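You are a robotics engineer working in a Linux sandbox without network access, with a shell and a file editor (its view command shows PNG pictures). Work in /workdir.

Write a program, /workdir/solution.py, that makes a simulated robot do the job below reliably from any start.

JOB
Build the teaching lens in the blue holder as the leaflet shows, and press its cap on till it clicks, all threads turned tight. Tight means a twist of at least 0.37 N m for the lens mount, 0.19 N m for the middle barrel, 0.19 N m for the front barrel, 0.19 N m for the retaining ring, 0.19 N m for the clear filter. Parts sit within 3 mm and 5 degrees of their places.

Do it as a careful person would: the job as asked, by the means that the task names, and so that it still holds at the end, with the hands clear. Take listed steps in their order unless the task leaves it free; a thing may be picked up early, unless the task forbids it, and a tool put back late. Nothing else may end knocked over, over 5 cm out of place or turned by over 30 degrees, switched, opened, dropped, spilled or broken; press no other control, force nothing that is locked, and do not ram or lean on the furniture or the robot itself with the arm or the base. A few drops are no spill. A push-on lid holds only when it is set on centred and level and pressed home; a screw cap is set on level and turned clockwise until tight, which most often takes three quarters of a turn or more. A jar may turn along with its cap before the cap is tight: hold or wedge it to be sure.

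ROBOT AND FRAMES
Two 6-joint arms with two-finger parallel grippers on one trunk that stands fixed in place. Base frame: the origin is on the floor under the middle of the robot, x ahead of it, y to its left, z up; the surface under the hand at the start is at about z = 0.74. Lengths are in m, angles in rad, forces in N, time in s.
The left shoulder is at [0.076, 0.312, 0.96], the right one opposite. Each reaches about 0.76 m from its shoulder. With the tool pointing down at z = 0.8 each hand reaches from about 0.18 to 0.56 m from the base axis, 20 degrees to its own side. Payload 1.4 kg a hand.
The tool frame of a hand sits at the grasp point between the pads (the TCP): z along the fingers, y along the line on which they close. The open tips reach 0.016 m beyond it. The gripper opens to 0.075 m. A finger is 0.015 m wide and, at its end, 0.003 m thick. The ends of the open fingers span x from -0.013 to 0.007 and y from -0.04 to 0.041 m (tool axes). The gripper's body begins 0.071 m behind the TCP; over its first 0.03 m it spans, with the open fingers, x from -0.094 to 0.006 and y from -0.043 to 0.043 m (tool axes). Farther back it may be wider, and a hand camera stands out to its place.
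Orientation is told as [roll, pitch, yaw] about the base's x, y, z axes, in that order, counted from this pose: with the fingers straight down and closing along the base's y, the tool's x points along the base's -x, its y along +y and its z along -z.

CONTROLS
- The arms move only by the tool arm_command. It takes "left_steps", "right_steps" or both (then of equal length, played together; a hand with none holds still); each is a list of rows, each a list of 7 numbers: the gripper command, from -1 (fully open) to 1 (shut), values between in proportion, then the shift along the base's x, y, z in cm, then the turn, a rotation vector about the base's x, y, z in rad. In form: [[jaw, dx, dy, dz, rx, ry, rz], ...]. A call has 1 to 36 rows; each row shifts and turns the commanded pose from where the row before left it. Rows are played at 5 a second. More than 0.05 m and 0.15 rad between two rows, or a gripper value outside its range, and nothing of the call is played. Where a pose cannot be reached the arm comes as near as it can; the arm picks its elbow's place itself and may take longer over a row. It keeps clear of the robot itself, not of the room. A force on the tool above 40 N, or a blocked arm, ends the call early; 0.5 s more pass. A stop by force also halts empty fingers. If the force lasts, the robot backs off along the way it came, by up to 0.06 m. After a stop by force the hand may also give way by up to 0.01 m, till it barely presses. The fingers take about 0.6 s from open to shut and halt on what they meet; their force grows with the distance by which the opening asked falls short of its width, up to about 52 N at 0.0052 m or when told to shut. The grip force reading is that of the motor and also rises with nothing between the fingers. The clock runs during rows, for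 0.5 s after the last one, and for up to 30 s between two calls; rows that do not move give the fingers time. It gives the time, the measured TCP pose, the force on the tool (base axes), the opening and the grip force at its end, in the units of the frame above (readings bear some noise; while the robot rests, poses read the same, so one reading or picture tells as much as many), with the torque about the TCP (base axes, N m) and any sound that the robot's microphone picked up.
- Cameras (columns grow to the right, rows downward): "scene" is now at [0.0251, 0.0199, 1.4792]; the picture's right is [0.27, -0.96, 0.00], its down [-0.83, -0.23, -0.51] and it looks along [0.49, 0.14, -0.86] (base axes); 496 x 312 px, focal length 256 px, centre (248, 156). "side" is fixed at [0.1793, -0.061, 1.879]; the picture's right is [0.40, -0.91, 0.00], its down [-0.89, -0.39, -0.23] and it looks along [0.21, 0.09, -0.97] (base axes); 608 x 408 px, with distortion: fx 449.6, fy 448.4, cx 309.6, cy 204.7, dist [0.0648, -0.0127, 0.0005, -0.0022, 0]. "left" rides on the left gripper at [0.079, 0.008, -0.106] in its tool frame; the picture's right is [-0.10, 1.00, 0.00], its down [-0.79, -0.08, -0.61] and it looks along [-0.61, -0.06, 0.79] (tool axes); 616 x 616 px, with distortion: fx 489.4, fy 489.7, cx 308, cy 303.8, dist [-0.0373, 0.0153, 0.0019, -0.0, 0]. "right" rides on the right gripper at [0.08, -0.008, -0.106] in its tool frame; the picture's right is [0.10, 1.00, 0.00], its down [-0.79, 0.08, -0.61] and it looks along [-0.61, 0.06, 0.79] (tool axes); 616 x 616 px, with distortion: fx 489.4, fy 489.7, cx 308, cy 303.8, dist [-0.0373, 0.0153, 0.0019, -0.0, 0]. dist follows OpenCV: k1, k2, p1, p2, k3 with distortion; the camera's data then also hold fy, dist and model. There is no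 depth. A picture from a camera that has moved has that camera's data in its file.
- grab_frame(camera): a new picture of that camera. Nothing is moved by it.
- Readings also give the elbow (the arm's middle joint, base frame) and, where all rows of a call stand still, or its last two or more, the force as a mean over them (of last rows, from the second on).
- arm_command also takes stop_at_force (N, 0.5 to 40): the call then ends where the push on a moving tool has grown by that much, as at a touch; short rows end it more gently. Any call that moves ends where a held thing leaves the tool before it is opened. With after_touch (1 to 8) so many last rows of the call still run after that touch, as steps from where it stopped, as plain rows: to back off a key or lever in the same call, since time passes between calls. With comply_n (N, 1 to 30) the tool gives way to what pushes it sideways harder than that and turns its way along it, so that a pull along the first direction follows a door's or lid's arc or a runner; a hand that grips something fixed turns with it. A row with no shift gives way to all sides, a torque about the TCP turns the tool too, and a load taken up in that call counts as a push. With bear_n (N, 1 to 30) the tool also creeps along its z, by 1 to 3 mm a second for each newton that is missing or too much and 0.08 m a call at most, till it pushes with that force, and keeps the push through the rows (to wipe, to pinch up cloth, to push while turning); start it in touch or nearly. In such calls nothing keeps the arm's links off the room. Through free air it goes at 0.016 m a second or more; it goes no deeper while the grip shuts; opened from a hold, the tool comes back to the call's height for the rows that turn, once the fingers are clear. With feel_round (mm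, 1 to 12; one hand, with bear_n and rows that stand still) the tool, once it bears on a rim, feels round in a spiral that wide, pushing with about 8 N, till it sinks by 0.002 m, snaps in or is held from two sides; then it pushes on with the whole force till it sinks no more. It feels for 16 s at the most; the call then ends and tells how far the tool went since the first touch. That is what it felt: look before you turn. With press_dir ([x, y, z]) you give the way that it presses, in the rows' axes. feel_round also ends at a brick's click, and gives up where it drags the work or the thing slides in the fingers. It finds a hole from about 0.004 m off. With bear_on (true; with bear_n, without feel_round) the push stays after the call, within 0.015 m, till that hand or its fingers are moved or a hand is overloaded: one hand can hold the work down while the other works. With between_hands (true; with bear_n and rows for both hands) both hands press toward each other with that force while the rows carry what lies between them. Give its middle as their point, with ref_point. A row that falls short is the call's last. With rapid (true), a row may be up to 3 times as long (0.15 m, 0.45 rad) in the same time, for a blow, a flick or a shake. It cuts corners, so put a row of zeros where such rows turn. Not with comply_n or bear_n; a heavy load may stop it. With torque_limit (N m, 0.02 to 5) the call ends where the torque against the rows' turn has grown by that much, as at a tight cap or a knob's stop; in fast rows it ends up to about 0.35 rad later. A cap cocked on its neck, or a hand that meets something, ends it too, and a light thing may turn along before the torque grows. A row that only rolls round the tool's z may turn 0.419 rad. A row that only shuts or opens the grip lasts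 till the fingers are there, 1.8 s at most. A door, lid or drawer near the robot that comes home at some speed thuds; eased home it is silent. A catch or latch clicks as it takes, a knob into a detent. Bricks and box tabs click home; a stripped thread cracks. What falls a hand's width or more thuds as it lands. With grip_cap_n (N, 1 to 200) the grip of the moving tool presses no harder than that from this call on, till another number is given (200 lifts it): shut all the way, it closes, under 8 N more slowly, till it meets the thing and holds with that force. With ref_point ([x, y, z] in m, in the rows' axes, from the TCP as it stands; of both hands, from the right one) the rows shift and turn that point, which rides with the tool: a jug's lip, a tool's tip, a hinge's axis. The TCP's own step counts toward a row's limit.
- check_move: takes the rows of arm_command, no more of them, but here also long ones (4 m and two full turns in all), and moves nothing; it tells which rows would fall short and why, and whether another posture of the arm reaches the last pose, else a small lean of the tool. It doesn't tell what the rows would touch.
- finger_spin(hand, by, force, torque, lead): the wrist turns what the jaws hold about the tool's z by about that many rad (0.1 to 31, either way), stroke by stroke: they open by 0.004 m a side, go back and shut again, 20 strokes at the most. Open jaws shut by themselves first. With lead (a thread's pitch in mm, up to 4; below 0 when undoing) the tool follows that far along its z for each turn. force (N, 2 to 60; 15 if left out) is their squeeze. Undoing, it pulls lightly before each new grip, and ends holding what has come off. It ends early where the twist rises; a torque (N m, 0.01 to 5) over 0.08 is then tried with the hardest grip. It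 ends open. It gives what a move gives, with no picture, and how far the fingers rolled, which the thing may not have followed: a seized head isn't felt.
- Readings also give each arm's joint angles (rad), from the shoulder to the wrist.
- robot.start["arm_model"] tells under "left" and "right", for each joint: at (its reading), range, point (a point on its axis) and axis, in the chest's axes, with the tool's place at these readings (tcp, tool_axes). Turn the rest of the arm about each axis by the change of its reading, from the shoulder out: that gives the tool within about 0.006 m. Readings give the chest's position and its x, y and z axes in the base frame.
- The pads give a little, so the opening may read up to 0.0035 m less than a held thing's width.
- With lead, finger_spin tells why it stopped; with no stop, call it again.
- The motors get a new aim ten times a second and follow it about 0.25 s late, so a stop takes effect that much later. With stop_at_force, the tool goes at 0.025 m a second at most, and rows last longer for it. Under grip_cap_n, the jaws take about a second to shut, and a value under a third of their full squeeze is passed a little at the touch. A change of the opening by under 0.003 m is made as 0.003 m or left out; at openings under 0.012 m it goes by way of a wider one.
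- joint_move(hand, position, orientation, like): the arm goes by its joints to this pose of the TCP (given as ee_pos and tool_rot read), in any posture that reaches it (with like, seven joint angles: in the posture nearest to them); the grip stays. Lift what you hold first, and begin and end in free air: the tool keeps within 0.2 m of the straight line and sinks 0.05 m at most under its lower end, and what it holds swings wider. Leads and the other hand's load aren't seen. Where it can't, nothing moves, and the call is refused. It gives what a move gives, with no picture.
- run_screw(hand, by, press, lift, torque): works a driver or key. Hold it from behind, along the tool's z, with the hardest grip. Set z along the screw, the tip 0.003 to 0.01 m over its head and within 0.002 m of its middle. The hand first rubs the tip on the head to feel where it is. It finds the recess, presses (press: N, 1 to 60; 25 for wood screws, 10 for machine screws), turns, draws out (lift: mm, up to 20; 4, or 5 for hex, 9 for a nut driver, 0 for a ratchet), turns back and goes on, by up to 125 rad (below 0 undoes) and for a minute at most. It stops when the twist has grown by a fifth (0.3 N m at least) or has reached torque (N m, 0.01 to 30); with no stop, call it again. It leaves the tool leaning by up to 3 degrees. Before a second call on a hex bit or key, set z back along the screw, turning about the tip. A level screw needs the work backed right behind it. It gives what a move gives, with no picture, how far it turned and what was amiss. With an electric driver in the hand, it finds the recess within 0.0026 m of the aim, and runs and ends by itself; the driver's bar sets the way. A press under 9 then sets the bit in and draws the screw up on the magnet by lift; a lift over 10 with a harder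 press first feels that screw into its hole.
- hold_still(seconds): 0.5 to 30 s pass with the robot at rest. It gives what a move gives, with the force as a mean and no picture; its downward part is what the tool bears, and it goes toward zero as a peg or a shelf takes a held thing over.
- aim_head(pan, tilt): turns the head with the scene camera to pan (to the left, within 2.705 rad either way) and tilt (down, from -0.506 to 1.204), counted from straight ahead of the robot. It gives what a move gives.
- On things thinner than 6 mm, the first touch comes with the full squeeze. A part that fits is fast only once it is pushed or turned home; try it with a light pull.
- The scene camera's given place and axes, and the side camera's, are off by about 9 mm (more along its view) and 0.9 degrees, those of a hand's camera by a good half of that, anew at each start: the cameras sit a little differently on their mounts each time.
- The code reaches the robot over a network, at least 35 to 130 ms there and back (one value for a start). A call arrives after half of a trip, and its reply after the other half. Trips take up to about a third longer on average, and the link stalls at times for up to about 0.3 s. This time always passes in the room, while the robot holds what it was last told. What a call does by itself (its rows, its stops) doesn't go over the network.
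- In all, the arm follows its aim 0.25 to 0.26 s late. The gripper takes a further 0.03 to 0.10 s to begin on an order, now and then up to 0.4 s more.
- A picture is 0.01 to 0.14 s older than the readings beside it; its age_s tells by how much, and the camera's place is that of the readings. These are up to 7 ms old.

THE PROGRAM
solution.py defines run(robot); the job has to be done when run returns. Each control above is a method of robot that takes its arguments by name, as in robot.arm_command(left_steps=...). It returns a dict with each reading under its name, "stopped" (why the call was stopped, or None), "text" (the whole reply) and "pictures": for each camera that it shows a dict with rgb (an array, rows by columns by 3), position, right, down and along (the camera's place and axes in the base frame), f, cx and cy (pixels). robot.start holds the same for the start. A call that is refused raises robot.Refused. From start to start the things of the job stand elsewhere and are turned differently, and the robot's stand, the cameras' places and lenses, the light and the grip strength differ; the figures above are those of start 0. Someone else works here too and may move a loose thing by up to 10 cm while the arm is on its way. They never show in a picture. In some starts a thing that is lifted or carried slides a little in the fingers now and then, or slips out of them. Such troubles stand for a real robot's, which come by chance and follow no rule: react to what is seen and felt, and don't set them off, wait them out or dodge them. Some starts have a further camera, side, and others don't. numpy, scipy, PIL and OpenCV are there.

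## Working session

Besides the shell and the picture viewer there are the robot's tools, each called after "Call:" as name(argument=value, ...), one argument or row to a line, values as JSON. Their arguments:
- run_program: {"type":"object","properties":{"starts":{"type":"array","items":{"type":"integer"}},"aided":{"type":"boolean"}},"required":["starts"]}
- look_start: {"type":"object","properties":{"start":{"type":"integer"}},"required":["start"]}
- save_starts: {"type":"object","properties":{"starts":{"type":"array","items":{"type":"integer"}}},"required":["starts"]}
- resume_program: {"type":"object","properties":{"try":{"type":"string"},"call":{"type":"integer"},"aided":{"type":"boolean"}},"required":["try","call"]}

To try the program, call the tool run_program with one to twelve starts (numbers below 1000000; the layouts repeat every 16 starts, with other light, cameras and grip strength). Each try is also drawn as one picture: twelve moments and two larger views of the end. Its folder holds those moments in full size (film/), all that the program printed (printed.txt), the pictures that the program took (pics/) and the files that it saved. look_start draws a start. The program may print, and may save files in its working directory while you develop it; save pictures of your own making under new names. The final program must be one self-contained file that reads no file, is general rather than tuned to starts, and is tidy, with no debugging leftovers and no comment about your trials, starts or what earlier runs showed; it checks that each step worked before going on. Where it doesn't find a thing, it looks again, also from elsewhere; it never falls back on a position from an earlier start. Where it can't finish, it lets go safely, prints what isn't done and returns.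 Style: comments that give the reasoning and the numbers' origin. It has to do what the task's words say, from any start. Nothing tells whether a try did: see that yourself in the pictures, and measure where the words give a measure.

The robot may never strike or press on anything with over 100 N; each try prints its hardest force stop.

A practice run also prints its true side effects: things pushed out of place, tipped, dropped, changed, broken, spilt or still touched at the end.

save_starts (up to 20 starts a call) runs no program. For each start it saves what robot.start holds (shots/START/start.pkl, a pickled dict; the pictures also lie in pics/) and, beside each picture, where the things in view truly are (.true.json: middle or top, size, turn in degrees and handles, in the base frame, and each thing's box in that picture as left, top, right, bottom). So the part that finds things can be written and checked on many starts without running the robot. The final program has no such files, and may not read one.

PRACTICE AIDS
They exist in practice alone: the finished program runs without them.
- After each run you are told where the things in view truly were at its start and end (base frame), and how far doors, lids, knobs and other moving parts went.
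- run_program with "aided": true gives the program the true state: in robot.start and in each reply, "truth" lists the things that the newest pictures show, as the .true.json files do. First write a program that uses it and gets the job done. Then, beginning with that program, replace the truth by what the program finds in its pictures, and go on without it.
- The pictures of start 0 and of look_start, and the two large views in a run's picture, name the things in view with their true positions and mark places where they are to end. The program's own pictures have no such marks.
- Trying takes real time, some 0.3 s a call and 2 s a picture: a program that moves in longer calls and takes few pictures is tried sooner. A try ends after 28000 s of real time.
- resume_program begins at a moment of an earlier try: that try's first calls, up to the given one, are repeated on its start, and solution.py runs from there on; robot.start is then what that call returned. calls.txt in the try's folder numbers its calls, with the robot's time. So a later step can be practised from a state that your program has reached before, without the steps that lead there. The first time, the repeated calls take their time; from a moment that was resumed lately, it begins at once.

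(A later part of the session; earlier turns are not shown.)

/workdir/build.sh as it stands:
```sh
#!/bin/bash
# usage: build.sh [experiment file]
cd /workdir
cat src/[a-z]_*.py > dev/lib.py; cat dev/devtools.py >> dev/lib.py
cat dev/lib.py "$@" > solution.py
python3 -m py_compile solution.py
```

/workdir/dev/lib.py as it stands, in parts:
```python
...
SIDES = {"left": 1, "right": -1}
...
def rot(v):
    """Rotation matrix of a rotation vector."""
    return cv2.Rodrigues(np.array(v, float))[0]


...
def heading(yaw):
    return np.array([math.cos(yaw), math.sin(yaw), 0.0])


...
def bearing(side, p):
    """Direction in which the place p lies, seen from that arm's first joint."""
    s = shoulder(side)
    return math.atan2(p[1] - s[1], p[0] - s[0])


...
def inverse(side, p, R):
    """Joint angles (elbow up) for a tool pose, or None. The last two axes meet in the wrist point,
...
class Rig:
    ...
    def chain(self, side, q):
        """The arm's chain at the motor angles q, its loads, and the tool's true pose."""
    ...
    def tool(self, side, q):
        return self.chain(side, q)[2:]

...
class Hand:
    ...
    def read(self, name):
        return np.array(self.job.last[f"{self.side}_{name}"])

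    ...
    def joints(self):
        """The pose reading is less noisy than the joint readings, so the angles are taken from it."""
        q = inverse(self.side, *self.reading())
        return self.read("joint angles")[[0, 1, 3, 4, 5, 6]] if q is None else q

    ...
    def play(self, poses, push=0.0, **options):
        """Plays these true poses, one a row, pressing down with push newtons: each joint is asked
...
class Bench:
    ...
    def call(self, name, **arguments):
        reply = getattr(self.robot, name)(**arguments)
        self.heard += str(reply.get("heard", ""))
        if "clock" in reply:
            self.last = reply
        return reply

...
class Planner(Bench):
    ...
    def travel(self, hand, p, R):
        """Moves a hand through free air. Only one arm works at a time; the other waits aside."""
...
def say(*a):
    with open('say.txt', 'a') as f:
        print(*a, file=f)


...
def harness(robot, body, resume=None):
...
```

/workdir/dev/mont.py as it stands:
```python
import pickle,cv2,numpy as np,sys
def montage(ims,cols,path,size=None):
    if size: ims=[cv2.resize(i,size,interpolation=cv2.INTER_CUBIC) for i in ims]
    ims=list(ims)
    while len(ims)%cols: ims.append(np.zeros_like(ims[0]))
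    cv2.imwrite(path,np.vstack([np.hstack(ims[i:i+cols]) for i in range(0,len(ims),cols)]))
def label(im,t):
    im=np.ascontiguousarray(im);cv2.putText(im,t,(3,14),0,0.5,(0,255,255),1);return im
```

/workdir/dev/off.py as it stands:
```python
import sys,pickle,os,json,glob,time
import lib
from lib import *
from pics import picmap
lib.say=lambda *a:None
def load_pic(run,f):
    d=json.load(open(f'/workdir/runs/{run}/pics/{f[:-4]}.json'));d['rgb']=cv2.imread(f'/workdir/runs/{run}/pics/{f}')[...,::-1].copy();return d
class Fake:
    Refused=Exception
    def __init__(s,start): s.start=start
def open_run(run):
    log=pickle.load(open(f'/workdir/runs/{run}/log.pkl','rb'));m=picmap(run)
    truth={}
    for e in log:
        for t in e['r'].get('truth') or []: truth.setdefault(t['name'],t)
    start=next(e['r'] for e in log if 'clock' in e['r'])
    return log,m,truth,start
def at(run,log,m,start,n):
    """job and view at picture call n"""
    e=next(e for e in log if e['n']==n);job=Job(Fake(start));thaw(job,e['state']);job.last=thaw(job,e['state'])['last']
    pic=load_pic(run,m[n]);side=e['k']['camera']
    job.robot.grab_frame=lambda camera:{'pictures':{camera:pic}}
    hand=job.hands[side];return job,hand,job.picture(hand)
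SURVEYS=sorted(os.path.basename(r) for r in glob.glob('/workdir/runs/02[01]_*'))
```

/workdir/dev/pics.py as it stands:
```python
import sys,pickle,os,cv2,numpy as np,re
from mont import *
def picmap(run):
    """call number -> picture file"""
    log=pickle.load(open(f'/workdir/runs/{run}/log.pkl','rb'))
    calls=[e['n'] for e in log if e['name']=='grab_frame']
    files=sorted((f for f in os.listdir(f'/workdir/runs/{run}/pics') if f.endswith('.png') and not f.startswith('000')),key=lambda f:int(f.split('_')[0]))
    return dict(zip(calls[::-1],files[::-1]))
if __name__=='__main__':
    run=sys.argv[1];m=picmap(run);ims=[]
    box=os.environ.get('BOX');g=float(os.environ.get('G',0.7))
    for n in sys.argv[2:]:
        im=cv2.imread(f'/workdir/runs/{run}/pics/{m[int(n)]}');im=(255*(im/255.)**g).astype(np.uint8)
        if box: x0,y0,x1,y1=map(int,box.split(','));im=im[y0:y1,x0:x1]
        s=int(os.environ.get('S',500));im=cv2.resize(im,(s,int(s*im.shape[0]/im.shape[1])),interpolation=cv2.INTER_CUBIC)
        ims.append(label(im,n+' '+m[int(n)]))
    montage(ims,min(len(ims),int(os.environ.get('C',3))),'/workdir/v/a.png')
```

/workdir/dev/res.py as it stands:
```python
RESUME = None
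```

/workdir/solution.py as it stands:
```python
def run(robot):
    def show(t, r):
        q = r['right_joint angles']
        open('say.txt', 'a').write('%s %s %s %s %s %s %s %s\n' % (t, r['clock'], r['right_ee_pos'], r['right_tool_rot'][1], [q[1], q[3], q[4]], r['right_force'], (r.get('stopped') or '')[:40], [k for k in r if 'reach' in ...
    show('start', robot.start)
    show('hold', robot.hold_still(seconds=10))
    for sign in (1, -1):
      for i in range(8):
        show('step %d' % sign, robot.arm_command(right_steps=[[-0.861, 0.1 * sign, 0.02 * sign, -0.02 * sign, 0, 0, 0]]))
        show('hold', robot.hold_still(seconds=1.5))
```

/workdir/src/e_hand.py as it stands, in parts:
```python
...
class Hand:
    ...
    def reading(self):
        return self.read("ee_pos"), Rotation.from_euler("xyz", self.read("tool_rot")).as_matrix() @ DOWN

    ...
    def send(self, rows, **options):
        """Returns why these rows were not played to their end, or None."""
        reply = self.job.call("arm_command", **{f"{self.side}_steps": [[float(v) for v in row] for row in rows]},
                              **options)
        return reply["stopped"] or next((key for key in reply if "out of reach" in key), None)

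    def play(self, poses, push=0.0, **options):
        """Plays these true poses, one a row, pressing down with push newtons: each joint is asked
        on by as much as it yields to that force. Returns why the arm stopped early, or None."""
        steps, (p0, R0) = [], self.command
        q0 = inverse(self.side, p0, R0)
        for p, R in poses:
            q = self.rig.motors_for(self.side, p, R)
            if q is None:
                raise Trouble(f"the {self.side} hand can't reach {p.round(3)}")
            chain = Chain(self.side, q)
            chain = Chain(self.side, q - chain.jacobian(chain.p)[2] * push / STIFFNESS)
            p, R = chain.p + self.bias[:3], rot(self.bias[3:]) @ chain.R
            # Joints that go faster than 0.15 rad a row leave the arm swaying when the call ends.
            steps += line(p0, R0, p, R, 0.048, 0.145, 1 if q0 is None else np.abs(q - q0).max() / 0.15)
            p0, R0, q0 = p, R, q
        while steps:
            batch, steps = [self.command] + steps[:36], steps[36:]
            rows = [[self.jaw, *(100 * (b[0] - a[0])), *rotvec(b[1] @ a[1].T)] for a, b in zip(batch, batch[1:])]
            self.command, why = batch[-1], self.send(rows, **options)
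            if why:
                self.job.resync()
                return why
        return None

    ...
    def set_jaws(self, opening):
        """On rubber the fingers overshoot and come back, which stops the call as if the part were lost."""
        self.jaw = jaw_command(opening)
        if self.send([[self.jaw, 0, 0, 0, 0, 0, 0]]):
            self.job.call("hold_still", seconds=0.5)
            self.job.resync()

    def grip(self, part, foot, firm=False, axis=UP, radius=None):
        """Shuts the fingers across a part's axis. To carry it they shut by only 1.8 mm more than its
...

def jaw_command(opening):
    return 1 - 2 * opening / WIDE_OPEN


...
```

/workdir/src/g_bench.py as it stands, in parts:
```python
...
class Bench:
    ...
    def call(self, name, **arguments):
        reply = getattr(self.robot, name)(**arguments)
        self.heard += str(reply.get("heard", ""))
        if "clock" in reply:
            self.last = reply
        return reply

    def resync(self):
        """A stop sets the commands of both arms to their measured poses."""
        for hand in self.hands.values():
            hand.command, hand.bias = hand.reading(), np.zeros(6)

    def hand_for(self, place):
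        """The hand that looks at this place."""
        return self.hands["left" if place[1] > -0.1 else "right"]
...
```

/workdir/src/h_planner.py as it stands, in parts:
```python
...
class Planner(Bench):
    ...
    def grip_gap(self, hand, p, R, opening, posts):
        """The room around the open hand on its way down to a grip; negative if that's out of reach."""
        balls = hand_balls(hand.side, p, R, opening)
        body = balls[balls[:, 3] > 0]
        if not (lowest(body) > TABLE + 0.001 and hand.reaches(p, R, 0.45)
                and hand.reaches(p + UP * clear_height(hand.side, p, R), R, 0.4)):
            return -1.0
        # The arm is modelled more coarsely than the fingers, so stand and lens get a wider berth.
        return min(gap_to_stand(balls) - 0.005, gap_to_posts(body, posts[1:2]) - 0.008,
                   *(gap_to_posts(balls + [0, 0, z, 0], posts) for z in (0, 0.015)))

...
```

Call:
resume_program(
  try="036_start155",
  call=110,
  aided=true,
)

```text
start 155: the program ran to its end; ended at 249 s after 33 calls; force stops 1, the hardest at 40 N; side effects: none; picture: runs/038_start155/film.png
truly, at the start (base frame, m): small lens cell middle [0.553, 0.078, 0.752], turned -104.0 degrees; aperture ring middle [0.443, 0.099, 0.749], turned 62.0 degrees; iris unit middle [0.559, 0.334, 0.749], turned -134.0 degrees; flat lens cell middle [0.538, -0.206, 0.747], turned -64.0 degrees; focus ring middle [0.333, 0.621, 0.752], turned -81.0 degrees; large lens cell middle [0.593, 0.236, 0.75], turned -162.0 degrees; lens mount middle [0.342, 0.088, 0.757], turned 134.0 degrees; middle barrel middle [0.389, -0.069, 0.76], turned 34.0 degrees; front barrel middle [0.631, 0.046, 0.762], turned 90.0 degrees; retaining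 ring middle [0.567, -0.079, 0.751], turned -114.0 degrees; clear filter middle [0.421, 0.188, 0.745], turned -85.0 degrees; front cap middle [0.671, -0.156, 0.746], turned 35.0 degrees
truly, at the end (base frame, m): small lens cell middle [0.553, 0.078, 0.752], turned -104.0 degrees; aperture ring middle [0.443, 0.099, 0.749], turned 62.0 degrees; iris unit middle [0.559, 0.334, 0.749], turned -134.0 degrees; flat lens cell middle [0.538, -0.206, 0.747], turned -64.0 degrees; focus ring middle [0.333, 0.621, 0.752], turned -81.0 degrees; large lens cell middle [0.593, 0.236, 0.75], turned -162.0 degrees; lens mount middle [0.342, 0.088, 0.757], turned 134.0 degrees; middle barrel middle [0.389, -0.069, 0.76], turned 34.0 degrees; front barrel middle [0.631, 0.046, 0.762], turned 90.0 degrees; retaining ring middle [0.567, -0.079, 0.751], turned -114.0 degrees; clear filter middle [0.421, 0.188, 0.745], turned -85.0 degrees; front cap middle [0.671, -0.153, 0.746], turned 35.0 degrees; leaflet middle [0.791, 0.121, 0.873], turned -88.0 degrees
```

```bash
cd /workdir; cat runs/038_start155/say.txt
```

```text
start 192.1 [0.6752, -0.1533, 0.8518] -0.745 [1.185, 0.614, 0.688] [-5.7, -0.6, -0.2]  []
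hold 202.7 [0.6756, -0.1534, 0.8519] -0.745 [1.187, 0.611, 0.688] [-4.9, -1.0, -0.8]  []
step 1 203.5 [0.6759, -0.153, 0.8452] -0.74 [1.206, 0.597, 0.691] [-2.1, -0.8, 0.3]  []
hold 205.5 [0.6759, -0.153, 0.8452] -0.74 [1.206, 0.597, 0.691] [-2.3, 0.2, 0.1]  []
step 1 206.4 [0.677, -0.1531, 0.8445] -0.738 [1.225, 0.56, 0.709] [-5.5, -1.0, 0.6]  []
hold 208.5 [0.6768, -0.1534, 0.8446] -0.738 [1.225, 0.562, 0.71] [-3.0, 0.2, -0.2]  []
step 1 209.3 [0.6715, -0.153, 0.8352] -0.717 [1.227, 0.579, 0.716] [-14.7, -2.3, -0.9]  []
hold 211.4 [0.6695, -0.1545, 0.8323] -0.709 [1.23, 0.583, 0.721] [-10.2, -1.7, -1.5]  []
step 1 212.3 [0.654, -0.1578, 0.8031] -0.648 [1.251, 0.627, 0.733] [-32.7, -3.9, -3.2]  []
hold 214.4 [0.648, -0.1581, 0.796] -0.627 [1.251, 0.644, 0.742] [-28.5, -3.8, -2.6]  []
step 1 215.4 [0.6444, -0.1604, 0.7873] -0.608 [1.26, 0.654, 0.742] [3.6, 1.1, -0.6] stopped in row 1 (right hand): the force []
hold 217.5 [0.6438, -0.1603, 0.7798] -0.601 [1.279, 0.644, 0.74] [6.0, 0.5, 0.8]  []
step 1 218.4 [0.6462, -0.1597, 0.7902] -0.616 [1.262, 0.644, 0.745] [-6.8, 0.2, 0.8]  []
hold 220.4 [0.6478, -0.1586, 0.7935] -0.623 [1.26, 0.635, 0.745] [-1.7, -0.5, 0.4]  []
step 1 221.2 [0.6478, -0.1586, 0.7935] -0.623 [1.26, 0.635, 0.745] [-2.2, 0.3, -0.3]  []
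hold 223.3 [0.6478, -0.1585, 0.7935] -0.623 [1.26, 0.635, 0.745] [-1.6, 0.0, -0.4]  []
step 1 224.1 [0.6468, -0.159, 0.7905] -0.614 [1.274, 0.616, 0.761] [-5.2, 0.3, 0.7]  []
hold 226.1 [0.6475, -0.159, 0.7913] -0.618 [1.274, 0.614, 0.761] [-5.2, -0.1, 0.0]  []
step -1 226.9 [0.6469, -0.1588, 0.7891] -0.614 [1.281, 0.607, 0.764] [6.1, 0.7, -0.6]  []
hold 229.0 [0.6459, -0.1588, 0.7873] -0.611 [1.283, 0.611, 0.764] [2.2, 0.0, 0.3]  []
step -1 229.8 [0.645, -0.1592, 0.7874] -0.611 [1.274, 0.627, 0.756] [-0.6, 0.2, 0.5]  []
hold 231.8 [0.6449, -0.1587, 0.7877] -0.611 [1.274, 0.628, 0.756] [3.6, 0.3, 0.1]  []
step -1 232.6 [0.6431, -0.1588, 0.7872] -0.607 [1.265, 0.648, 0.75] [2.8, 0.2, -0.3]  []
hold 234.7 [0.6431, -0.1588, 0.7871] -0.607 [1.265, 0.648, 0.75] [2.5, -0.6, 0.3]  []
step -1 235.5 [0.6423, -0.159, 0.7866] -0.607 [1.257, 0.663, 0.74] [2.5, 1.1, -0.3]  []
hold 237.5 [0.6423, -0.159, 0.7866] -0.607 [1.257, 0.665, 0.74] [2.2, 0.0, -1.0]  []
step -1 238.3 [0.6407, -0.1594, 0.7865] -0.605 [1.244, 0.689, 0.728] [2.4, 0.3, 0.1]  []
hold 240.4 [0.6406, -0.1594, 0.7863] -0.605 [1.244, 0.689, 0.728] [2.1, -0.4, 0.7]  []
step -1 241.2 [0.6396, -0.16, 0.7867] -0.605 [1.234, 0.71, 0.719] [2.9, 0.3, -0.2]  []
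hold 243.2 [0.6395, -0.1599, 0.7865] -0.606 [1.234, 0.71, 0.719] [1.6, 0.2, -0.3]  []
step -1 244.0 [0.6386, -0.1609, 0.7882] -0.606 [1.223, 0.726, 0.716] [2.3, 0.4, 0.0]  []
hold 246.2 [0.639, -0.1605, 0.7882] -0.608 [1.223, 0.726, 0.712] [2.7, 0.3, -0.5]  []
step -1 247.0 [0.6381, -0.1597, 0.7893] -0.607 [1.216, 0.735, 0.71] [5.4, 0.7, -0.3]  []
hold 249.1 [0.6384, -0.1607, 0.7884] -0.607 [1.218, 0.735, 0.709] [0.9, 0.7, -0.3]  []
```

```bash
cd /workdir/dev; cat > t69.py <<'E'
from off import *
import glob
rows=[]
for f in sorted(glob.glob('/workdir/runs/0[23][0-9]_*/log.pkl')):
    try: log=pickle.load(open(f,'rb'))
    except Exception: continue
    for side in SIDES:
        best=None;cmd=None
        for i,e in enumerate(log):
            if 'clock' not in e['r']: continue
            r=e['r'];q=np.array(r[side+'_joint angles'])[[0,1,3,4,5,6]]
            if q[2]<0.66 and q[1]>1.1:
                nxt=next((x for x in log[i+1:] if x['name']=='arm_command' and side+'_steps' in x['k'] and 'cmd0' in x),None)
                if nxt is None: continue
                c=inverse(side,*nxt['cmd0'])
                if c is not None: rows.append((f.split('/')[3][:3]+'_'+f.split('/')[3][9:],e['n'],side[0],c[2],q,r[side+'_force'][0],(np.array(r[side+'_ee_pos'])-nxt['cmd0'][0])*1e3))
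import collections
for side in 'lr':
    R=[r for r in rows if r[2]==side]
    print(side,len(R))
    by=collections.defaultdict(list)
    for r in R: by[r[0]].append(r)
    for k,v in by.items():
        m=min(v,key=lambda r:r[3]);w=min(v,key=lambda r:r[5])
        if m[3]<0.52: print('  ',k,'min cmd %.2f read'%m[3],m[4].round(2),'F',m[5],m[6].round(),'| worst F',w[5],'cmd %.2f'%w[3],w[6].round())
E
python3 t69.py
```

```text
l 422
   031_10 min cmd 0.50 read [-0.24  1.15  0.46  1.31  1.41 -0.62] F 1.3 [2. 5. 3.] | worst F -5.0 cmd 0.52 [-1. -3.  4.]
   031_2 min cmd 0.52 read [-0.61  1.1   0.64  0.96  1.28 -0.72] F -1.3 [-4. -6. -7.] | worst F -5.3 cmd 0.69 [ 3. -0.  1.]
   031_3 min cmd 0.51 read [ 0.48  1.13  0.56  1.29  1.2  -1.23] F -4.7 [-1. -2.  1.] | worst F -6.1 cmd 0.51 [ 1. -3. 12.]
   031_6 min cmd 0.50 read [ 0.07  1.25  0.48  1.06  1.31 -0.58] F 0.1 [-0. -0.  2.] | worst F -2.3 cmd 0.62 [1. 2. 2.]
   031_8 min cmd 0.42 read [0.53 1.26 0.48 0.98 1.56 0.05] F -4.2 [-5.  2. -9.] | worst F -4.2 cmd 0.42 [-5.  2. -9.]
   031_9 min cmd 0.40 read [-0.29  1.38  0.33  1.01  1.59 -0.07] F 0.6 [ -8.  -2. -13.] | worst F -6.9 cmd 0.62 [ 6.  1. 15.]
   032_114 min cmd 0.52 read [ 0.48  1.33  0.5   0.44  1.59 -0.02] F 2.4 [ -3.   4. -15.] | worst F -6.4 cmd 0.64 [-1.  2. -2.]
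   032_117 min cmd 0.38 read [0.46 1.29 0.47 0.86 1.73 0.38] F -3.6 [-3.  1. -4.] | worst F -7.0 cmd 0.53 [-1.  0.  2.]
   032_119 min cmd 0.51 read [ 0.79  1.23  0.55  1.01  1.56 -0.  ] F 3.9 [ -3.   6. -15.] | worst F 0.6 cmd 0.55 [ 0.  2. -8.]
   032_121 min cmd 0.42 read [-0.28  1.37  0.36  1.    1.6  -0.06] F 1.8 [ -8.  -2. -17.] | worst F -6.2 cmd 0.62 [-0. -1.  4.]
   032_123 min cmd 0.50 read [ 0.38  1.1   0.49  1.42  1.58 -0.54] F -3.9 [17. -6. -0.] | worst F -3.9 cmd 0.50 [17. -6. -0.]
   032_124 min cmd 0.49 read [ 0.27  1.29  0.51  0.86  1.58 -0.06] F 5.6 [ -6.   3. -16.] | worst F -4.2 cmd 0.65 [-1.  4. -4.]
   032_125 min cmd 0.50 read [ 0.86  1.24  0.53  0.91  1.57 -0.  ] F -0.8 [0. 0. 2.] | worst F -3.1 cmd 0.52 [-0.  0. -1.]
   033_121 min cmd 0.43 read [ 0.48  1.3   0.45  1.06  1.57 -0.09] F 2.1 [ -5.   3. -12.] | worst F -7.2 cmd 0.66 [ 4. -3. 14.]
   033_125 min cmd 0.48 read [0.86 1.23 0.52 0.96 1.57 0.  ] F -0.7 [ -4.   3. -10.] | worst F -1.7 cmd 0.58 [-1. -2. -5.]
   033_134 min cmd 0.50 read [ 0.07  1.27  0.46  1.06  1.31 -0.59] F -0.4 [ 2. -1. -0.] | worst F -5.2 cmd 0.52 [-1.  1. -2.]
   033_136 min cmd 0.35 read [0.53 1.27 0.44 1.   1.55 0.05] F -3.6 [-5.  2. -7.] | worst F -6.1 cmd 0.54 [-3. -1. -7.]
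   033_137 min cmd 0.45 read [-0.28  1.39  0.34  1.01  1.59 -0.07] F 2.8 [ -9.  -3. -24.] | worst F -6.1 cmd 0.65 [ 2.  1. -1.]
   033_141 min cmd 0.50 read [ 0.11  1.26  0.49  1.06  1.57 -0.01] F -4.6 [-1. -2. -1.] | worst F -5.8 cmd 0.57 [ 2. -1.  3.]
   034_8 min cmd 0.51 read [-0.35  1.2   0.53  1.18  1.82  0.94] F -1.6 [ 1. -0.  4.] | worst F -1.6 cmd 0.51 [ 1. -0.  4.]
   035_2 min cmd 0.47 read [-0.48  1.26  0.52  0.65  1.6  -0.04] F -5.3 [ 1. -1.  3.] | worst F -5.5 cmd 0.51 [-2. -1. -1.]
r 170
   020_100 min cmd 0.51 read [0.85 1.18 0.49 1.11 1.86 0.44] F 1.7 [1. 0. 3.] | worst F 1.2 cmd 0.59 [2. 1. 5.]
   023_0 min cmd 0.51 read [0.86 1.16 0.5  1.07 1.87 0.56] F 1.4 [1. 1. 5.] | worst F 1.4 cmd 0.51 [1. 1. 5.]
   031_8 min cmd 0.51 read [ 0.08  1.22  0.57  0.86  1.59 -0.02] F -6.2 [-3. -1. -3.] | worst F -6.5 cmd 0.52 [ 1. -0.  8.]
   032_122 min cmd 0.43 read [0.11 1.28 0.48 0.8  1.54 0.05] F 0.7 [-5. -0. -6.] | worst F -3.5 cmd 0.55 [-0.  2.  1.]
   033_136 min cmd 0.30 read [ 0.3   1.26  0.41  0.87  1.59 -0.  ] F -4.9 [1. 0. 8.] | worst F -18.4 cmd 0.30 [-18.  -5. -24.]
   033_138 min cmd 0.48 read [0.45 1.23 0.53 0.86 1.54 0.06] F -1.1 [-4. -1. -3.] | worst F -3.9 cmd 0.53 [ 1. -1. -1.]
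   035_11 min cmd 0.48 read [ 0.2   1.22  0.56  0.76  1.39 -0.27] F -12.7 [-7. -3. -6.] | worst F -12.7 cmd 0.48 [-7. -3. -6.]
   035_14 min cmd 0.41 read [ 0.28  1.27  0.4   1.34  1.18 -1.52] F -4.8 [17.  2.  6.] | worst F -5.6 cmd 0.54 [ 6. -0.  8.]
   036_144 min cmd 0.51 read [ 0.75  1.22  0.52  0.92  1.55 -0.07] F 0.1 [0. 1. 2.] | worst F -0.6 cmd 0.51 [0. 1. 2.]
   036_155 min cmd 0.45 read [ 0.16  1.22  0.56  0.72  1.18 -0.55] F -9.7 [-3. -0.  3.] | worst F -9.7 cmd 0.45 [-3. -0.  3.]
```

```bash
cd /workdir; cat > dev/z2.py <<'E'
RESUME = ('036_start155', 111)
def body(job):
    for side, q in (('right', [0.6, 1.2, 0.6, 0.7, 1.175, -0.55]), ('right', [0.16, 1.2, 0.6, 0.7, 1.57, 0]), ('right', [0.3, 1.2, 0.6, 1.1, 1.57, 0]), ('left', [0.6, 1.2, 0.6, 0.7, 1.175, -0.55])):
        hand = job.hands[side]; q = np.array(q)
        def pose(e):
            d = e - 0.6
            return job.rig.tool(side, q + np.array([0, -d / 2 - (0.04 if q[3] > 1 else 0), d, -d / 2, 0, 0]))
        job.travel(hand, *pose(0.8)); say('==', side, q)
        for e in (0.7, 0.62, 0.58, 0.54, 0.5, 0.46, 0.42, 0.38, 0.6, 0.8):
            why = hand.play([pose(e)] * 2); job.call('hold_still', seconds=1.0)
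            say('E', e, inverse(side, *hand.command)[1:4], hand.joints()[1:4], hand.read('force'), ((hand.read('ee_pos') - hand.command[0]) * 1e3).round(), why)
            if why or hand.read('ee_pos')[2] < hand.command[0][2] - 0.02:
                hand.play([pose(0.8)] * 2); break
def run(robot):
    harness(robot, body, RESUME)
E
./build.sh dev/z2.py
```

```text
(no output)
```

Call:
resume_program(
  try="036_start155",
  call=111,
  aided=true,
)

```text
start 155: the program ran to its end; ended at 229 s after 25 calls; force stops 1, the hardest at 40 N; side effects: none; picture: runs/039_start155/film.png
truly, at the start (base frame, m): small lens cell middle [0.553, 0.078, 0.752], turned -104.0 degrees; aperture ring middle [0.443, 0.099, 0.749], turned 62.0 degrees; iris unit middle [0.559, 0.334, 0.749], turned -134.0 degrees; flat lens cell middle [0.538, -0.206, 0.747], turned -64.0 degrees; focus ring middle [0.333, 0.621, 0.752], turned -81.0 degrees; large lens cell middle [0.593, 0.236, 0.75], turned -162.0 degrees; lens mount middle [0.342, 0.088, 0.757], turned 134.0 degrees; middle barrel middle [0.389, -0.069, 0.76], turned 34.0 degrees; front barrel middle [0.631, 0.046, 0.762], turned 90.0 degrees; retaining ring middle [0.567, -0.079, 0.751], turned -114.0 degrees; clear filter middle [0.421, 0.188, 0.745], turned -85.0 degrees; front cap middle [0.671, -0.156, 0.746], turned 35.0 degrees
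truly, at the end (base frame, m): small lens cell middle [0.553, 0.078, 0.752], turned -104.0 degrees; aperture ring middle [0.443, 0.099, 0.749], turned 62.0 degrees; iris unit middle [0.559, 0.334, 0.749], turned -134.0 degrees; flat lens cell middle [0.516, -0.199, 0.747], turned -76.0 degrees; focus ring middle [0.333, 0.621, 0.752], turned -81.0 degrees; large lens cell middle [0.593, 0.236, 0.75], turned -162.0 degrees; lens mount middle [0.342, 0.088, 0.757], turned 134.0 degrees; middle barrel middle [0.389, -0.069, 0.76], turned 34.0 degrees; front barrel middle [0.631, 0.046, 0.762], turned 90.0 degrees; retaining ring middle [0.562, -0.117, 0.751], turned -149.0 degrees; clear filter middle [0.421, 0.188, 0.745], turned -85.0 degrees; front cap middle [0.671, -0.156, 0.746], turned 35.0 degrees; leaflet middle [0.791, 0.121, 0.873], turned -88.0 degrees
<run_path>.Trouble: stopped in row 3 (right hand): the force on the tool passed its limit at 40 N (the readings are from after the stop); the commanded pose is now the measured one
```

```bash
cd /workdir; grep -v '^#' runs/039_start155/say.txt | cut -c1-200
```

```text
== right [ 0.6    1.2    0.6    0.7    1.175 -0.55 ]
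E 0.7 [1.15 0.7  0.65] [1.1283 0.7446 0.627 ] [-3.8 -2.4 -0.2] [-2. -1. -1.] None
E 0.62 [1.19 0.62 0.69] [1.1577 0.6747 0.6549] [-4.7 -3.  -0.5] [-1.  0.  4.] None
E 0.58 [1.21 0.58 0.71] [1.1885 0.6122 0.688 ] [-1.3 -0.9 -0.8] [0. 0. 4.] None
E 0.54 [1.23 0.54 0.73] [1.2009 0.5968 0.6978] [-3.1 -2.9 -0.6] [-1. -1.  1.] None
E 0.5 [1.25 0.5  0.75] [1.2179 0.5639 0.7124] [-2.8 -2.4 -0.8] [-1. -1.  1.] None
E 0.46 [1.27 0.46 0.77] [1.231  0.5828 0.7368] [-13.6  -9.5  -2.2] [-11.  -7. -17.] None
E 0.42 [1.29 0.42 0.79] [1.2708 0.6397 0.7627] [4.2 3.3 0.1] [-33. -22. -62.] None
== right [0.16 1.2  0.6  0.7  1.57 0.  ]
E 0.7 [1.15 0.7  0.65] [1.1378 0.8794 0.5966] [-1.4 -0.4  0.5] [-30. -21. -49.] None
== right [0.3  1.2  0.6  1.1  1.57 0.  ]
E 0.7 [1.11 0.7  1.05] [1.1113 0.8885 0.9741] [-2.6 -0.1 -0.1] [-28. -18. -48.] None
ERROR move:850 < travel:1287 < travel:1278 < body:2213 Trouble('stopped in row 3 (right hand): the force on the tool passed its limit at 40 N (the readings are from after the stop); the commanded pose
TIME wall 30 cpu 1 {'arm_command': 19, 'hold_still': 10}
```

```bash
cd /workdir; python3 - <<'E'
import pickle,sys
import numpy as np
np.set_printoptions(precision=3,suppress=True,linewidth=200)
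log=pickle.load(open('runs/039_start155/log.pkl','rb'))
for e in log:
    r=e['r']
    print(e['n'],e['name'],r.get('right_ee_pos'),r.get('right_force'),r.get('right_mean force'),[r['right_joint angles'][i] for i in (1,3,4)],{k:v for k,v in r.items() if k not in('truth','clock') and not k.startswith(('left','right_','right joints','head','chest')) and v})
E
```

```text
112 arm_command [0.5454, 0.0842, 0.8469] [-2.0, 0.6, -0.4] [-4.2, -2.29, -0.13] [1.093, 0.81, 0.593] {}
113 arm_command [0.5488, 0.0864, 0.8454] [-3.4, -2.3, -1.4] None [1.129, 0.745, 0.627] {}
114 hold_still [0.5489, 0.0865, 0.8456] [-3.8, -2.4, -0.2] [-3.65, -2.69, -0.47] [1.129, 0.744, 0.627] {}
115 arm_command [0.5537, 0.0902, 0.8494] [-4.9, -2.1, 0.2] None [1.161, 0.672, 0.658] {}
116 hold_still [0.5538, 0.0904, 0.8501] [-4.7, -3.0, -0.5] [-4.48, -2.89, -0.35] [1.161, 0.67, 0.658] {}
117 arm_command [0.5558, 0.0922, 0.85] [-5.1, -2.8, -0.4] None [1.189, 0.614, 0.686] {}
118 hold_still [0.5563, 0.0919, 0.8505] [-1.3, -0.9, -0.8] [-2.0, -1.32, -0.08] [1.187, 0.614, 0.686] {}
119 arm_command [0.5563, 0.0913, 0.8472] [-3.6, -2.5, -1.4] None [1.199, 0.6, 0.696] {}
120 hold_still [0.5564, 0.0914, 0.8474] [-3.1, -2.9, -0.6] [-3.78, -2.48, -0.39] [1.199, 0.6, 0.696] {}
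121 arm_command [0.5575, 0.0927, 0.8472] [-3.6, -1.9, -0.1] None [1.218, 0.564, 0.714] {}
122 hold_still [0.5576, 0.0927, 0.8474] [-2.8, -2.4, -0.8] [-3.42, -2.05, -0.5] [1.218, 0.562, 0.714] {}
123 arm_command [0.5508, 0.0881, 0.8334] [-13.1, -8.4, -2.4] None [1.227, 0.583, 0.728] {}
124 hold_still [0.5487, 0.0866, 0.8301] [-13.6, -9.5, -2.2] [-14.12, -9.39, -2.08] [1.229, 0.586, 0.735] {}
125 arm_command [0.534, 0.0766, 0.7997] [-27.8, -18.2, -4.3] None [1.248, 0.637, 0.749] {}
126 hold_still [0.5276, 0.0726, 0.7851] [4.2, 3.3, 0.1] [-30.43, -19.56, -3.3] [1.271, 0.639, 0.764] {'stopped': 'stopped (right hand): the arm was blocked; the commanded pose is now the measured one', 'stops so far': 1, 'stopped (right hand)': 'the arm was blocked; the commanded pose is now the measured one'}
127 arm_command [0.5114, 0.0618, 0.7817] [4.9, 3.3, -0.3] None [1.143, 0.908, 0.63] {'stops so far': 1}
128 arm_command [0.6386, -0.2238, 0.7883] [1.4, 0.2, 0.5] [-0.3, -0.06, 0.01] [1.107, 0.948, 0.56] {'stops so far': 1}
129 arm_command [0.644, -0.2216, 0.7899] [-1.0, -1.0, 0.7] None [1.14, 0.876, 0.599] {'stops so far': 1}
130 hold_still [0.6441, -0.2216, 0.7901] [-1.4, -0.4, 0.5] [-1.25, -0.08, 0.08] [1.14, 0.876, 0.599] {'stops so far': 1}
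131 arm_command [0.6337, -0.2241, 0.7792] [-1.9, 0.2, 0.0] None [1.121, 0.949, 0.569] {'stops so far': 1}
132 arm_command [0.5343, -0.1612, 0.7809] [-2.0, -0.2, -0.1] [-1.71, -0.12, -0.23] [1.094, 0.942, 0.948] {'stops so far': 1}
133 arm_command [0.5411, -0.1598, 0.786] [-0.9, -0.6, -0.5] None [1.11, 0.888, 0.974] {'stops so far': 1}
134 hold_still [0.5412, -0.1598, 0.7861] [-2.6, -0.1, -0.1] [-1.57, -0.17, 0.12] [1.11, 0.888, 0.974] {'stops so far': 1}
135 arm_command [0.5307, -0.1634, 0.7773] [1.9, 1.2, -0.4] None [1.094, 0.96, 0.946] {'stops so far': 1}
136 arm_command [0.5125, -0.1862, 0.7614] [-3.6, -0.1, -0.4] None [1.054, 1.107, 0.881] {'stopped': 'stopped in row 3 (right hand): the force on the tool passed its limit at 40 N (the readings are from after the stop); the commanded pose is now the measured one', 'stops so far': '2, the hardest at 40 N', 'stopped in row 3 (right hand)': 'the force on the tool passed its limit at 40 N (the readings are from after the stop); the commanded pose is now the measured one'}
```

```bash
cd /workdir; python3 - <<'E'
s=open('src/g_bench.py').read()
s=s.replace('''        if "clock" in reply:
            self.last = reply
        return reply

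    def resync(self):
        """A stop sets the commands of both arms to their measured poses."""
        for hand in self.hands.values():
            hand.command, hand.bias = hand.reading(), np.zeros(6)
''','''        if "clock" in reply:
            self.last = reply
            if why_stopped(reply):
                self.resync()
        return reply

    def resync(self):
        """A stop, in whatever call, sets the commands of both arms to their measured poses."""
        for hand in self.hands.values():
            hand.command, hand.bias = hand.reading(), np.zeros(6)
''')
open('src/g_bench.py','w').write(s)
s=open('src/e_hand.py').read()
s=s.replace('''        reply = self.job.call("arm_command", **{f"{self.side}_steps": [[float(v) for v in row] for row in rows]},
                              **options)
        return reply["stopped"] or next((key for key in reply if "out of reach" in key), None)
''','''        steps = {f"{self.side}_steps": [[float(v) for v in row] for row in rows]}
        return why_stopped(self.job.call("arm_command", **steps, **options))
''')
s=s.replace('''            p, R = chain.p + self.bias[:3], rot(self.bias[3:]) @ chain.R
''','''            R = rot(self.bias[3:]) @ chain.R
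            p = with_bent_elbow(self.side, chain.p + self.bias[:3], R)
''')
s=s.replace('''            self.command, why = batch[-1], self.send(rows, **options)
            if why:
                self.job.resync()
                return why
''','''            why = self.send(rows, **options)
            if why:
                return why
            self.command = batch[-1]
''')
s=s.replace('''            self.job.call("hold_still", seconds=0.5)
            self.job.resync()

    def grip(''','''            self.job.call("hold_still", seconds=0.5)
            self.job.resync()

    def grip(''')
s=s.replace('''def jaw_command(opening):''','''def why_stopped(reply):
    return reply.get("stopped") or next((key for key in reply if "out of reach" in key), None)


def with_bent_elbow(side, p, R):
    """Draws a command toward the shoulder till the elbow is at 0.55 rad, which takes 6 mm at the most.
    An arm that is asked to stretch further can give way at the elbow and sink by centimetres."""
    for shift in np.arange(0, 0.03, 0.0005):
        nearer = p - shift * heading(bearing(side, p))
        q = inverse(side, nearer, R)
        if q is not None and q[2] > 0.55:
            break
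    return nearer


def jaw_command(opening):''')
open('src/e_hand.py','w').write(s)
E
sed -i 's/hand.reaches(p, R, 0.45)$/hand.reaches(p, R, 0.57)/' src/h_planner.py; grep -n "0.57" src/h_planner.py
./build.sh dev/res.py dev/z1.py; grep -n -B3 -A6 "15.2,   9.8" runs/036_start145/say.txt | cut -c1-200
```

```text
101:        if not (lowest(body) > TABLE + 0.001 and hand.reaches(p, R, 0.57)
193-#185 t=296 r rows 1 p [ 0.3116 -0.023   0.7601] yaw 2.00 F [-0.41, -0.07, 0.25] T [-0.02, 0.02, 0.02] op 0.0432 0.0   
194-#186 t=301 r rows 21 p [ 0.3246 -0.0526  0.7643] yaw 2.00 F [-0.5, 0.3, 0.6] T [-0.03, -0.02, -0.01] op 0.0432 0.0   
195-#188 picture right
196:  locate small lens cell ('0.71', array([-15.2,   9.8,   0.5]), array([ 0.44, -0.9 , -0.02]))
197-  TRUTH small lens cell [0.311, -0.025, 0.755] foot [0.735, 0.775] yaw -153.0 tilt 90
198-#189 t=303 r rows 2 p [ 0.31   -0.0441  0.7565] yaw 2.00 F [0.6, 1.4, -0.1] T [0.01, 0.01, 0.0] op 0.0432 0.1   
199-#190 t=304 r rows 2 p [ 0.311  -0.0424  0.7591] yaw 2.00 F [-0.9, -0.7, -0.6] T [0.0, -0.02, -0.01] op 0.0432 0.0   
200-#191 t=305 r rows 1 p [ 0.3108 -0.0414  0.7599] yaw 2.00 F [-0.14, 0.13, -0.04] T [0.01, 0.01, -0.02] op 0.0292 17.3   
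201-#192 t=310 r rows 22 p [ 0.3163 -0.0282  0.777 ] yaw 1.99 F [-1.1, -2.7, 0.3] T [0.05, 0.02, 0.04] op 0.0292 17.2   
202-#193 t=311 r rows 2 p [ 0.3161 -0.0287  0.7768] yaw 1.99 F [-0.3, -1.2, -0.5] T [-0.01, 0.01, -0.03] op 0.0292 17.7   
```

```bash
cd /workdir/dev; S=500 C=3 python3 pics.py 036_start145 188 172 196 2>&1 | tail -3; sed -n 180,194p ../runs/036_start145/say.txt | cut -c1-160
```

```text
    im=cv2.imread(f'/workdir/runs/{run}/pics/{m[int(n)]}');im=(255*(im/255.)**g).astype(np.uint8)
                                              ~^^^^^^^^
KeyError: 172
#173 t=279 r rows 2 p [ 0.3183 -0.0384  0.77  ] yaw 2.01 F [-0.5, 0.1, -0.6] T [-0.02, 0.02, 0.01] op 0.0292 15.9   
#174 t=280 r rows 3 p [ 0.3188 -0.0381  0.769 ] yaw 2.00 F [-1.13, -0.71, 3.84] T [0.02, 0.01, 0.0] op 0.0292 15.4   
#175 t=281 r rows 1 p [ 0.3185 -0.0378  0.769 ] yaw 2.01 F [0.32, 0.04, -0.06] T [0.0, -0.01, 0.04] op 0.0432 0.0   
#176 t=284 r rows 9 p [ 0.3188 -0.0404  0.7684] yaw 2.01 F [0.0, -0.1, 0.1] T [-0.01, 0.0, 0.01] op 0.0432 0.0   
#178 picture right
  locate small lens cell ('0.67', array([-1.6,  1.7,  0.3]), array([-0.01,  0.02, -1.  ]))
  TRUTH small lens cell [0.319, -0.024, 0.752] foot [0.74, 0.764] yaw 175.0 tilt 180
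#179 t=286 r rows 2 p [ 0.3197 -0.0386  0.7664] yaw 2.00 F [1.0, 0.0, -0.2] T [-0.04, -0.04, -0.03] op 0.0432 0.0   
#180 t=287 r rows 1 p [ 0.3186 -0.0384  0.7654] yaw 2.00 F [0.26, -0.35, 0.96] T [-0.01, 0.01, 0.0] op 0.0292 15.8   
#181 t=292 r rows 22 p [ 0.3118 -0.0233  0.7662] yaw 2.00 F [-1.6, -3.8, 0.3] T [0.08, 0.06, 0.02] op 0.0292 15.5   
#182 t=293 r rows 2 p [ 0.3116 -0.0228  0.766 ] yaw 2.00 F [-0.3, 0.8, -1.6] T [-0.05, 0.04, -0.02] op 0.0292 15.8   
#183 t=294 r rows 2 p [ 0.3118 -0.0235  0.7654] yaw 1.99 F [-1.0, -2.0, 0.1] T [0.01, 0.01, 0.02] op 0.0292 16.0   
#184 t=295 r rows 3 p [ 0.311  -0.0225  0.7601] yaw 2.00 F [-0.42, -1.42, 1.6] T [0.01, 0.02, -0.01] op 0.0292 15.8   
#185 t=296 r rows 1 p [ 0.3116 -0.023   0.7601] yaw 2.00 F [-0.41, -0.07, 0.25] T [-0.02, 0.02, 0.02] op 0.0432 0.0   
#186 t=301 r rows 21 p [ 0.3246 -0.0526  0.7643] yaw 2.00 F [-0.5, 0.3, 0.6] T [-0.03, -0.02, -0.01] op 0.0432 0.0   
```

View /workdir/v/a.png

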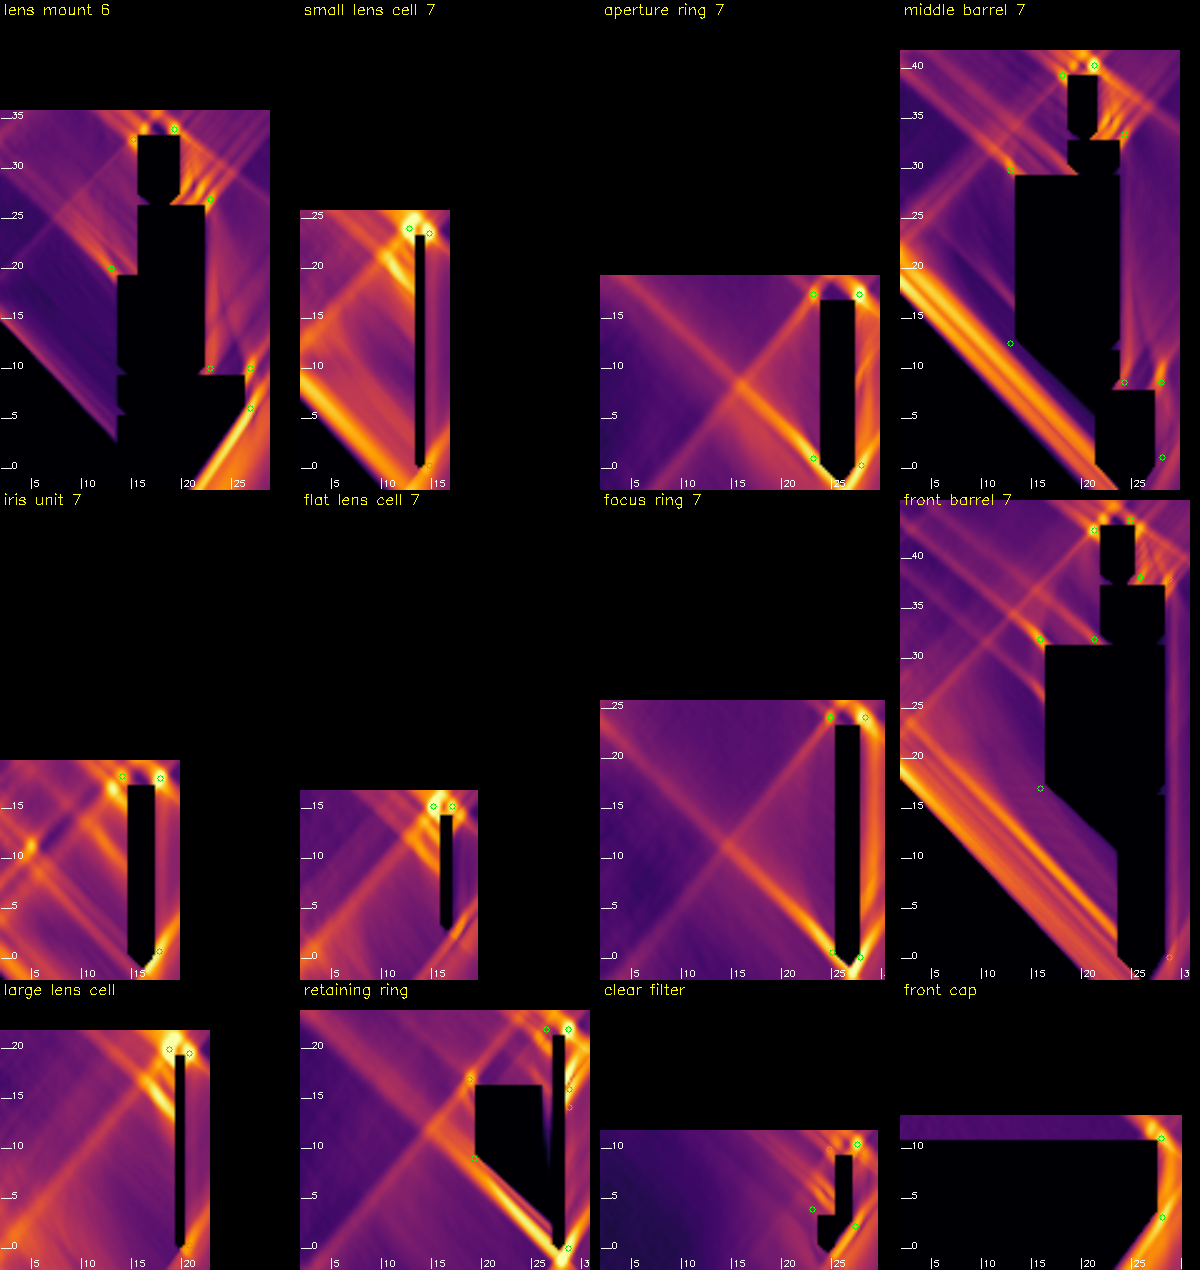

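Call:
run_program(
  starts=[158,159,160,157],
  aided=true,
)

```text
start 158: the program ran to its end; ended at 523 s after 345 calls; force stops 0; side effects: none; picture: runs/040_start158/film.png
truly, at the start (base frame, m): small lens cell middle [0.425, 0.2, 0.752], turned 112.0 degrees; aperture ring middle [0.416, 0.34, 0.749], turned -3.0 degrees; iris unit middle [0.364, 0.527, 0.749], turned 15.0 degrees; flat lens cell middle [0.479, -0.199, 0.747], turned 12.0 degrees; focus ring middle [0.578, 0.035, 0.752], turned 171.0 degrees; large lens cell middle [0.519, 0.261, 0.75], turned 164.0 degrees; lens mount middle [0.349, 0.241, 0.757], turned 1.0 degrees; middle barrel middle [0.356, -0.194, 0.76], turned -3.0 degrees; front barrel middle [0.424, -0.085, 0.762], turned -38.0 degrees; retaining ring middle [0.568, -0.128, 0.751], turned -76.0 degrees; clear filter middle [0.396, 0.114, 0.745], turned -73.0 degrees; front cap middle [0.593, 0.158, 0.746], turned -164.0 degrees
truly, at the end (base frame, m): small lens cell middle [0.425, 0.2, 0.752], turned 112.0 degrees; aperture ring middle [0.416, 0.34, 0.749], turned -3.0 degrees; iris unit middle [0.364, 0.527, 0.749], turned 15.0 degrees; flat lens cell middle [0.479, -0.199, 0.747], turned 12.0 degrees; focus ring middle [0.578, 0.035, 0.752], turned 171.0 degrees; large lens cell middle [0.519, 0.261, 0.75], turned 164.0 degrees; lens mount middle [0.349, 0.241, 0.757], turned 1.0 degrees; middle barrel middle [0.356, -0.194, 0.76], turned -3.0 degrees; front barrel middle [0.424, -0.085, 0.762], turned -38.0 degrees; retaining ring middle [0.391, -0.333, 0.751], turned -125.0 degrees; clear filter middle [0.396, 0.114, 0.745], turned -73.0 degrees; front cap middle [0.593, 0.158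, 0.746], turned -164.0 degrees

start 159: the program ran to its end; ended at 826 s after 507 calls; force stops 0; side effects: none; picture: runs/040_start159/film.png
truly, at the start (base frame, m): small lens cell middle [0.29, -0.281, 0.752], turned -86.0 degrees; aperture ring middle [0.337, 0.344, 0.749], turned -162.0 degrees; iris unit middle [0.635, 0.101, 0.749], turned -60.0 degrees; flat lens cell middle [0.532, -0.226, 0.747], turned -139.0 degrees; focus ring middle [0.393, 0.097, 0.752], turned 96.0 degrees; large lens cell middle [0.402, 0.244, 0.75], turned -37.0 degrees; lens mount middle [0.59, 0.416, 0.757], turned -112.0 degrees; middle barrel middle [0.431, -0.456, 0.76], turned -156.0 degrees; front barrel middle [0.467, -0.012, 0.762], turned -88.0 degrees; retaining ring middle [0.424, -0.228, 0.751], turned 41.0 degrees; clear filter middle [0.454, -0.112, 0.745], turned 146.0 degrees; front cap middle [0.647, 0.009, 0.746], turned -74.0 degrees
truly, at the end (base frame, m): small lens cell middle [0.29, -0.281, 0.752], turned -86.0 degrees; aperture ring middle [0.337, 0.344, 0.749], turned -162.0 degrees; iris unit middle [0.635, 0.101, 0.749], turned -60.0 degrees; flat lens cell middle [0.532, -0.226, 0.747], turned -139.0 degrees; focus ring middle [0.393, 0.097, 0.752], turned 96.0 degrees; large lens cell middle [0.402, 0.244, 0.75], turned -37.0 degrees; lens mount middle [0.59, 0.416, 0.757], turned -112.0 degrees; middle barrel middle [0.431, -0.456, 0.76], turned -156.0 degrees; front barrel middle [0.467, -0.012, 0.762], turned -88.0 degrees; retaining ring middle [0.424, -0.228, 0.751], turned 41.0 degrees; clear filter middle [0.454, -0.112, 0.745], turned 146.0 degrees; front cap middle [0.322, -0.037, 0.746], turned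 53.0 degrees

start 160: the program ran to its end; ended at 203 s after 128 calls; force stops 0; side effects: none; picture: runs/040_start160/film.png
truly, at the start (base frame, m): small lens cell middle [0.593, 0.159, 0.752], turned -177.0 degrees; aperture ring middle [0.406, 0.411, 0.749], turned 56.0 degrees; iris unit middle [0.396, 0.232, 0.749], turned 161.0 degrees; flat lens cell middle [0.372, -0.147, 0.747], turned 145.0 degrees; focus ring middle [0.472, 0.61, 0.752], turned 13.0 degrees; large lens cell middle [0.34, 0.553, 0.75], turned -80.0 degrees; lens mount middle [0.544, 0.27, 0.757], turned -127.0 degrees; middle barrel middle [0.403, 0.022, 0.76], turned -147.0 degrees; front barrel middle [0.548, -0.007, 0.762], turned -44.0 degrees; retaining ring middle [0.651, -0.258, 0.751], turned 144.0 degrees; clear filter middle [0.439, 0.149, 0.745], turned -97.0 degrees; front cap middle [0.604, 0.097, 0.746], turned -175.0 degrees
truly, at the end (base frame, m): small lens cell middle [0.593, 0.159, 0.752], turned -177.0 degrees; aperture ring middle [0.406, 0.411, 0.749], turned 56.0 degrees; iris unit middle [0.396, 0.232, 0.749], turned 161.0 degrees; flat lens cell middle [0.372, -0.147, 0.747], turned 145.0 degrees; focus ring middle [0.472, 0.61, 0.752], turned 13.0 degrees; large lens cell middle [0.34, 0.553, 0.75], turned -80.0 degrees; lens mount middle [0.423, 0.287, 0.757], turned 100.0 degrees; middle barrel middle [0.403, 0.022, 0.76], turned -147.0 degrees; front barrel middle [0.548, -0.007, 0.762], turned -44.0 degrees; retaining ring middle [0.651, -0.258, 0.751], turned 144.0 degrees; clear filter middle [0.439, 0.149, 0.745], turned -97.0 degrees; front cap middle [0.604, 0.097, 0.746], turned -175.0 degrees; leaflet middle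 [0.791, 0.086, 0.873], turned -88.0 degrees
<run_path>.Trouble: the lens mount does not lie as expected

start 157: the program ran to its end; ended at 572 s after 333 calls; force stops 0; side effects: none; picture: runs/040_start157/film.png
truly, at the start (base frame, m): small lens cell middle [0.473, 0.035, 0.752], turned -136.0 degrees; aperture ring middle [0.44, 0.179, 0.749], turned -70.0 degrees; iris unit middle [0.303, 0.279, 0.749], turned 143.0 degrees; flat lens cell middle [0.472, -0.27, 0.747], turned 57.0 degrees; focus ring middle [0.617, 0.248, 0.752], turned 66.0 degrees; large lens cell middle [0.569, 0.339, 0.75], turned 128.0 degrees; lens mount middle [0.461, 0.331, 0.757], turned 19.0 degrees; middle barrel middle [0.446, -0.147, 0.76], turned -59.0 degrees; front barrel middle [0.503, -0.051, 0.762], turned 65.0 degrees; retaining ring middle [0.541, -0.174, 0.751], turned -12.0 degrees; clear filter middle [0.648, 0.501, 0.745], turned -98.0 degrees; front cap middle [0.269, 0.127, 0.746], turned -141.0 degrees
truly, at the end (base frame, m): small lens cell middle [0.473, 0.035, 0.752], turned -136.0 degrees; aperture ring middle [0.44, 0.179, 0.749], turned -70.0 degrees; iris unit middle [0.303, 0.279, 0.749], turned 143.0 degrees; flat lens cell middle [0.41, -0.271, 0.747], turned 71.0 degrees; focus ring middle [0.617, 0.248, 0.752], turned 66.0 degrees; large lens cell middle [0.569, 0.339, 0.75], turned 128.0 degrees; lens mount middle [0.461, 0.331, 0.757], turned 19.0 degrees; middle barrel middle [0.446, -0.147, 0.76], turned -59.0 degrees; front barrel middle [0.503, -0.051, 0.762], turned 65.0 degrees; retaining ring middle [0.541, -0.174, 0.751], turned -12.0 degrees; clear filter middle [0.648, 0.501, 0.745], turned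 -98.0 degrees; front cap middle [0.269, 0.127, 0.746], turned -141.0 degrees
```

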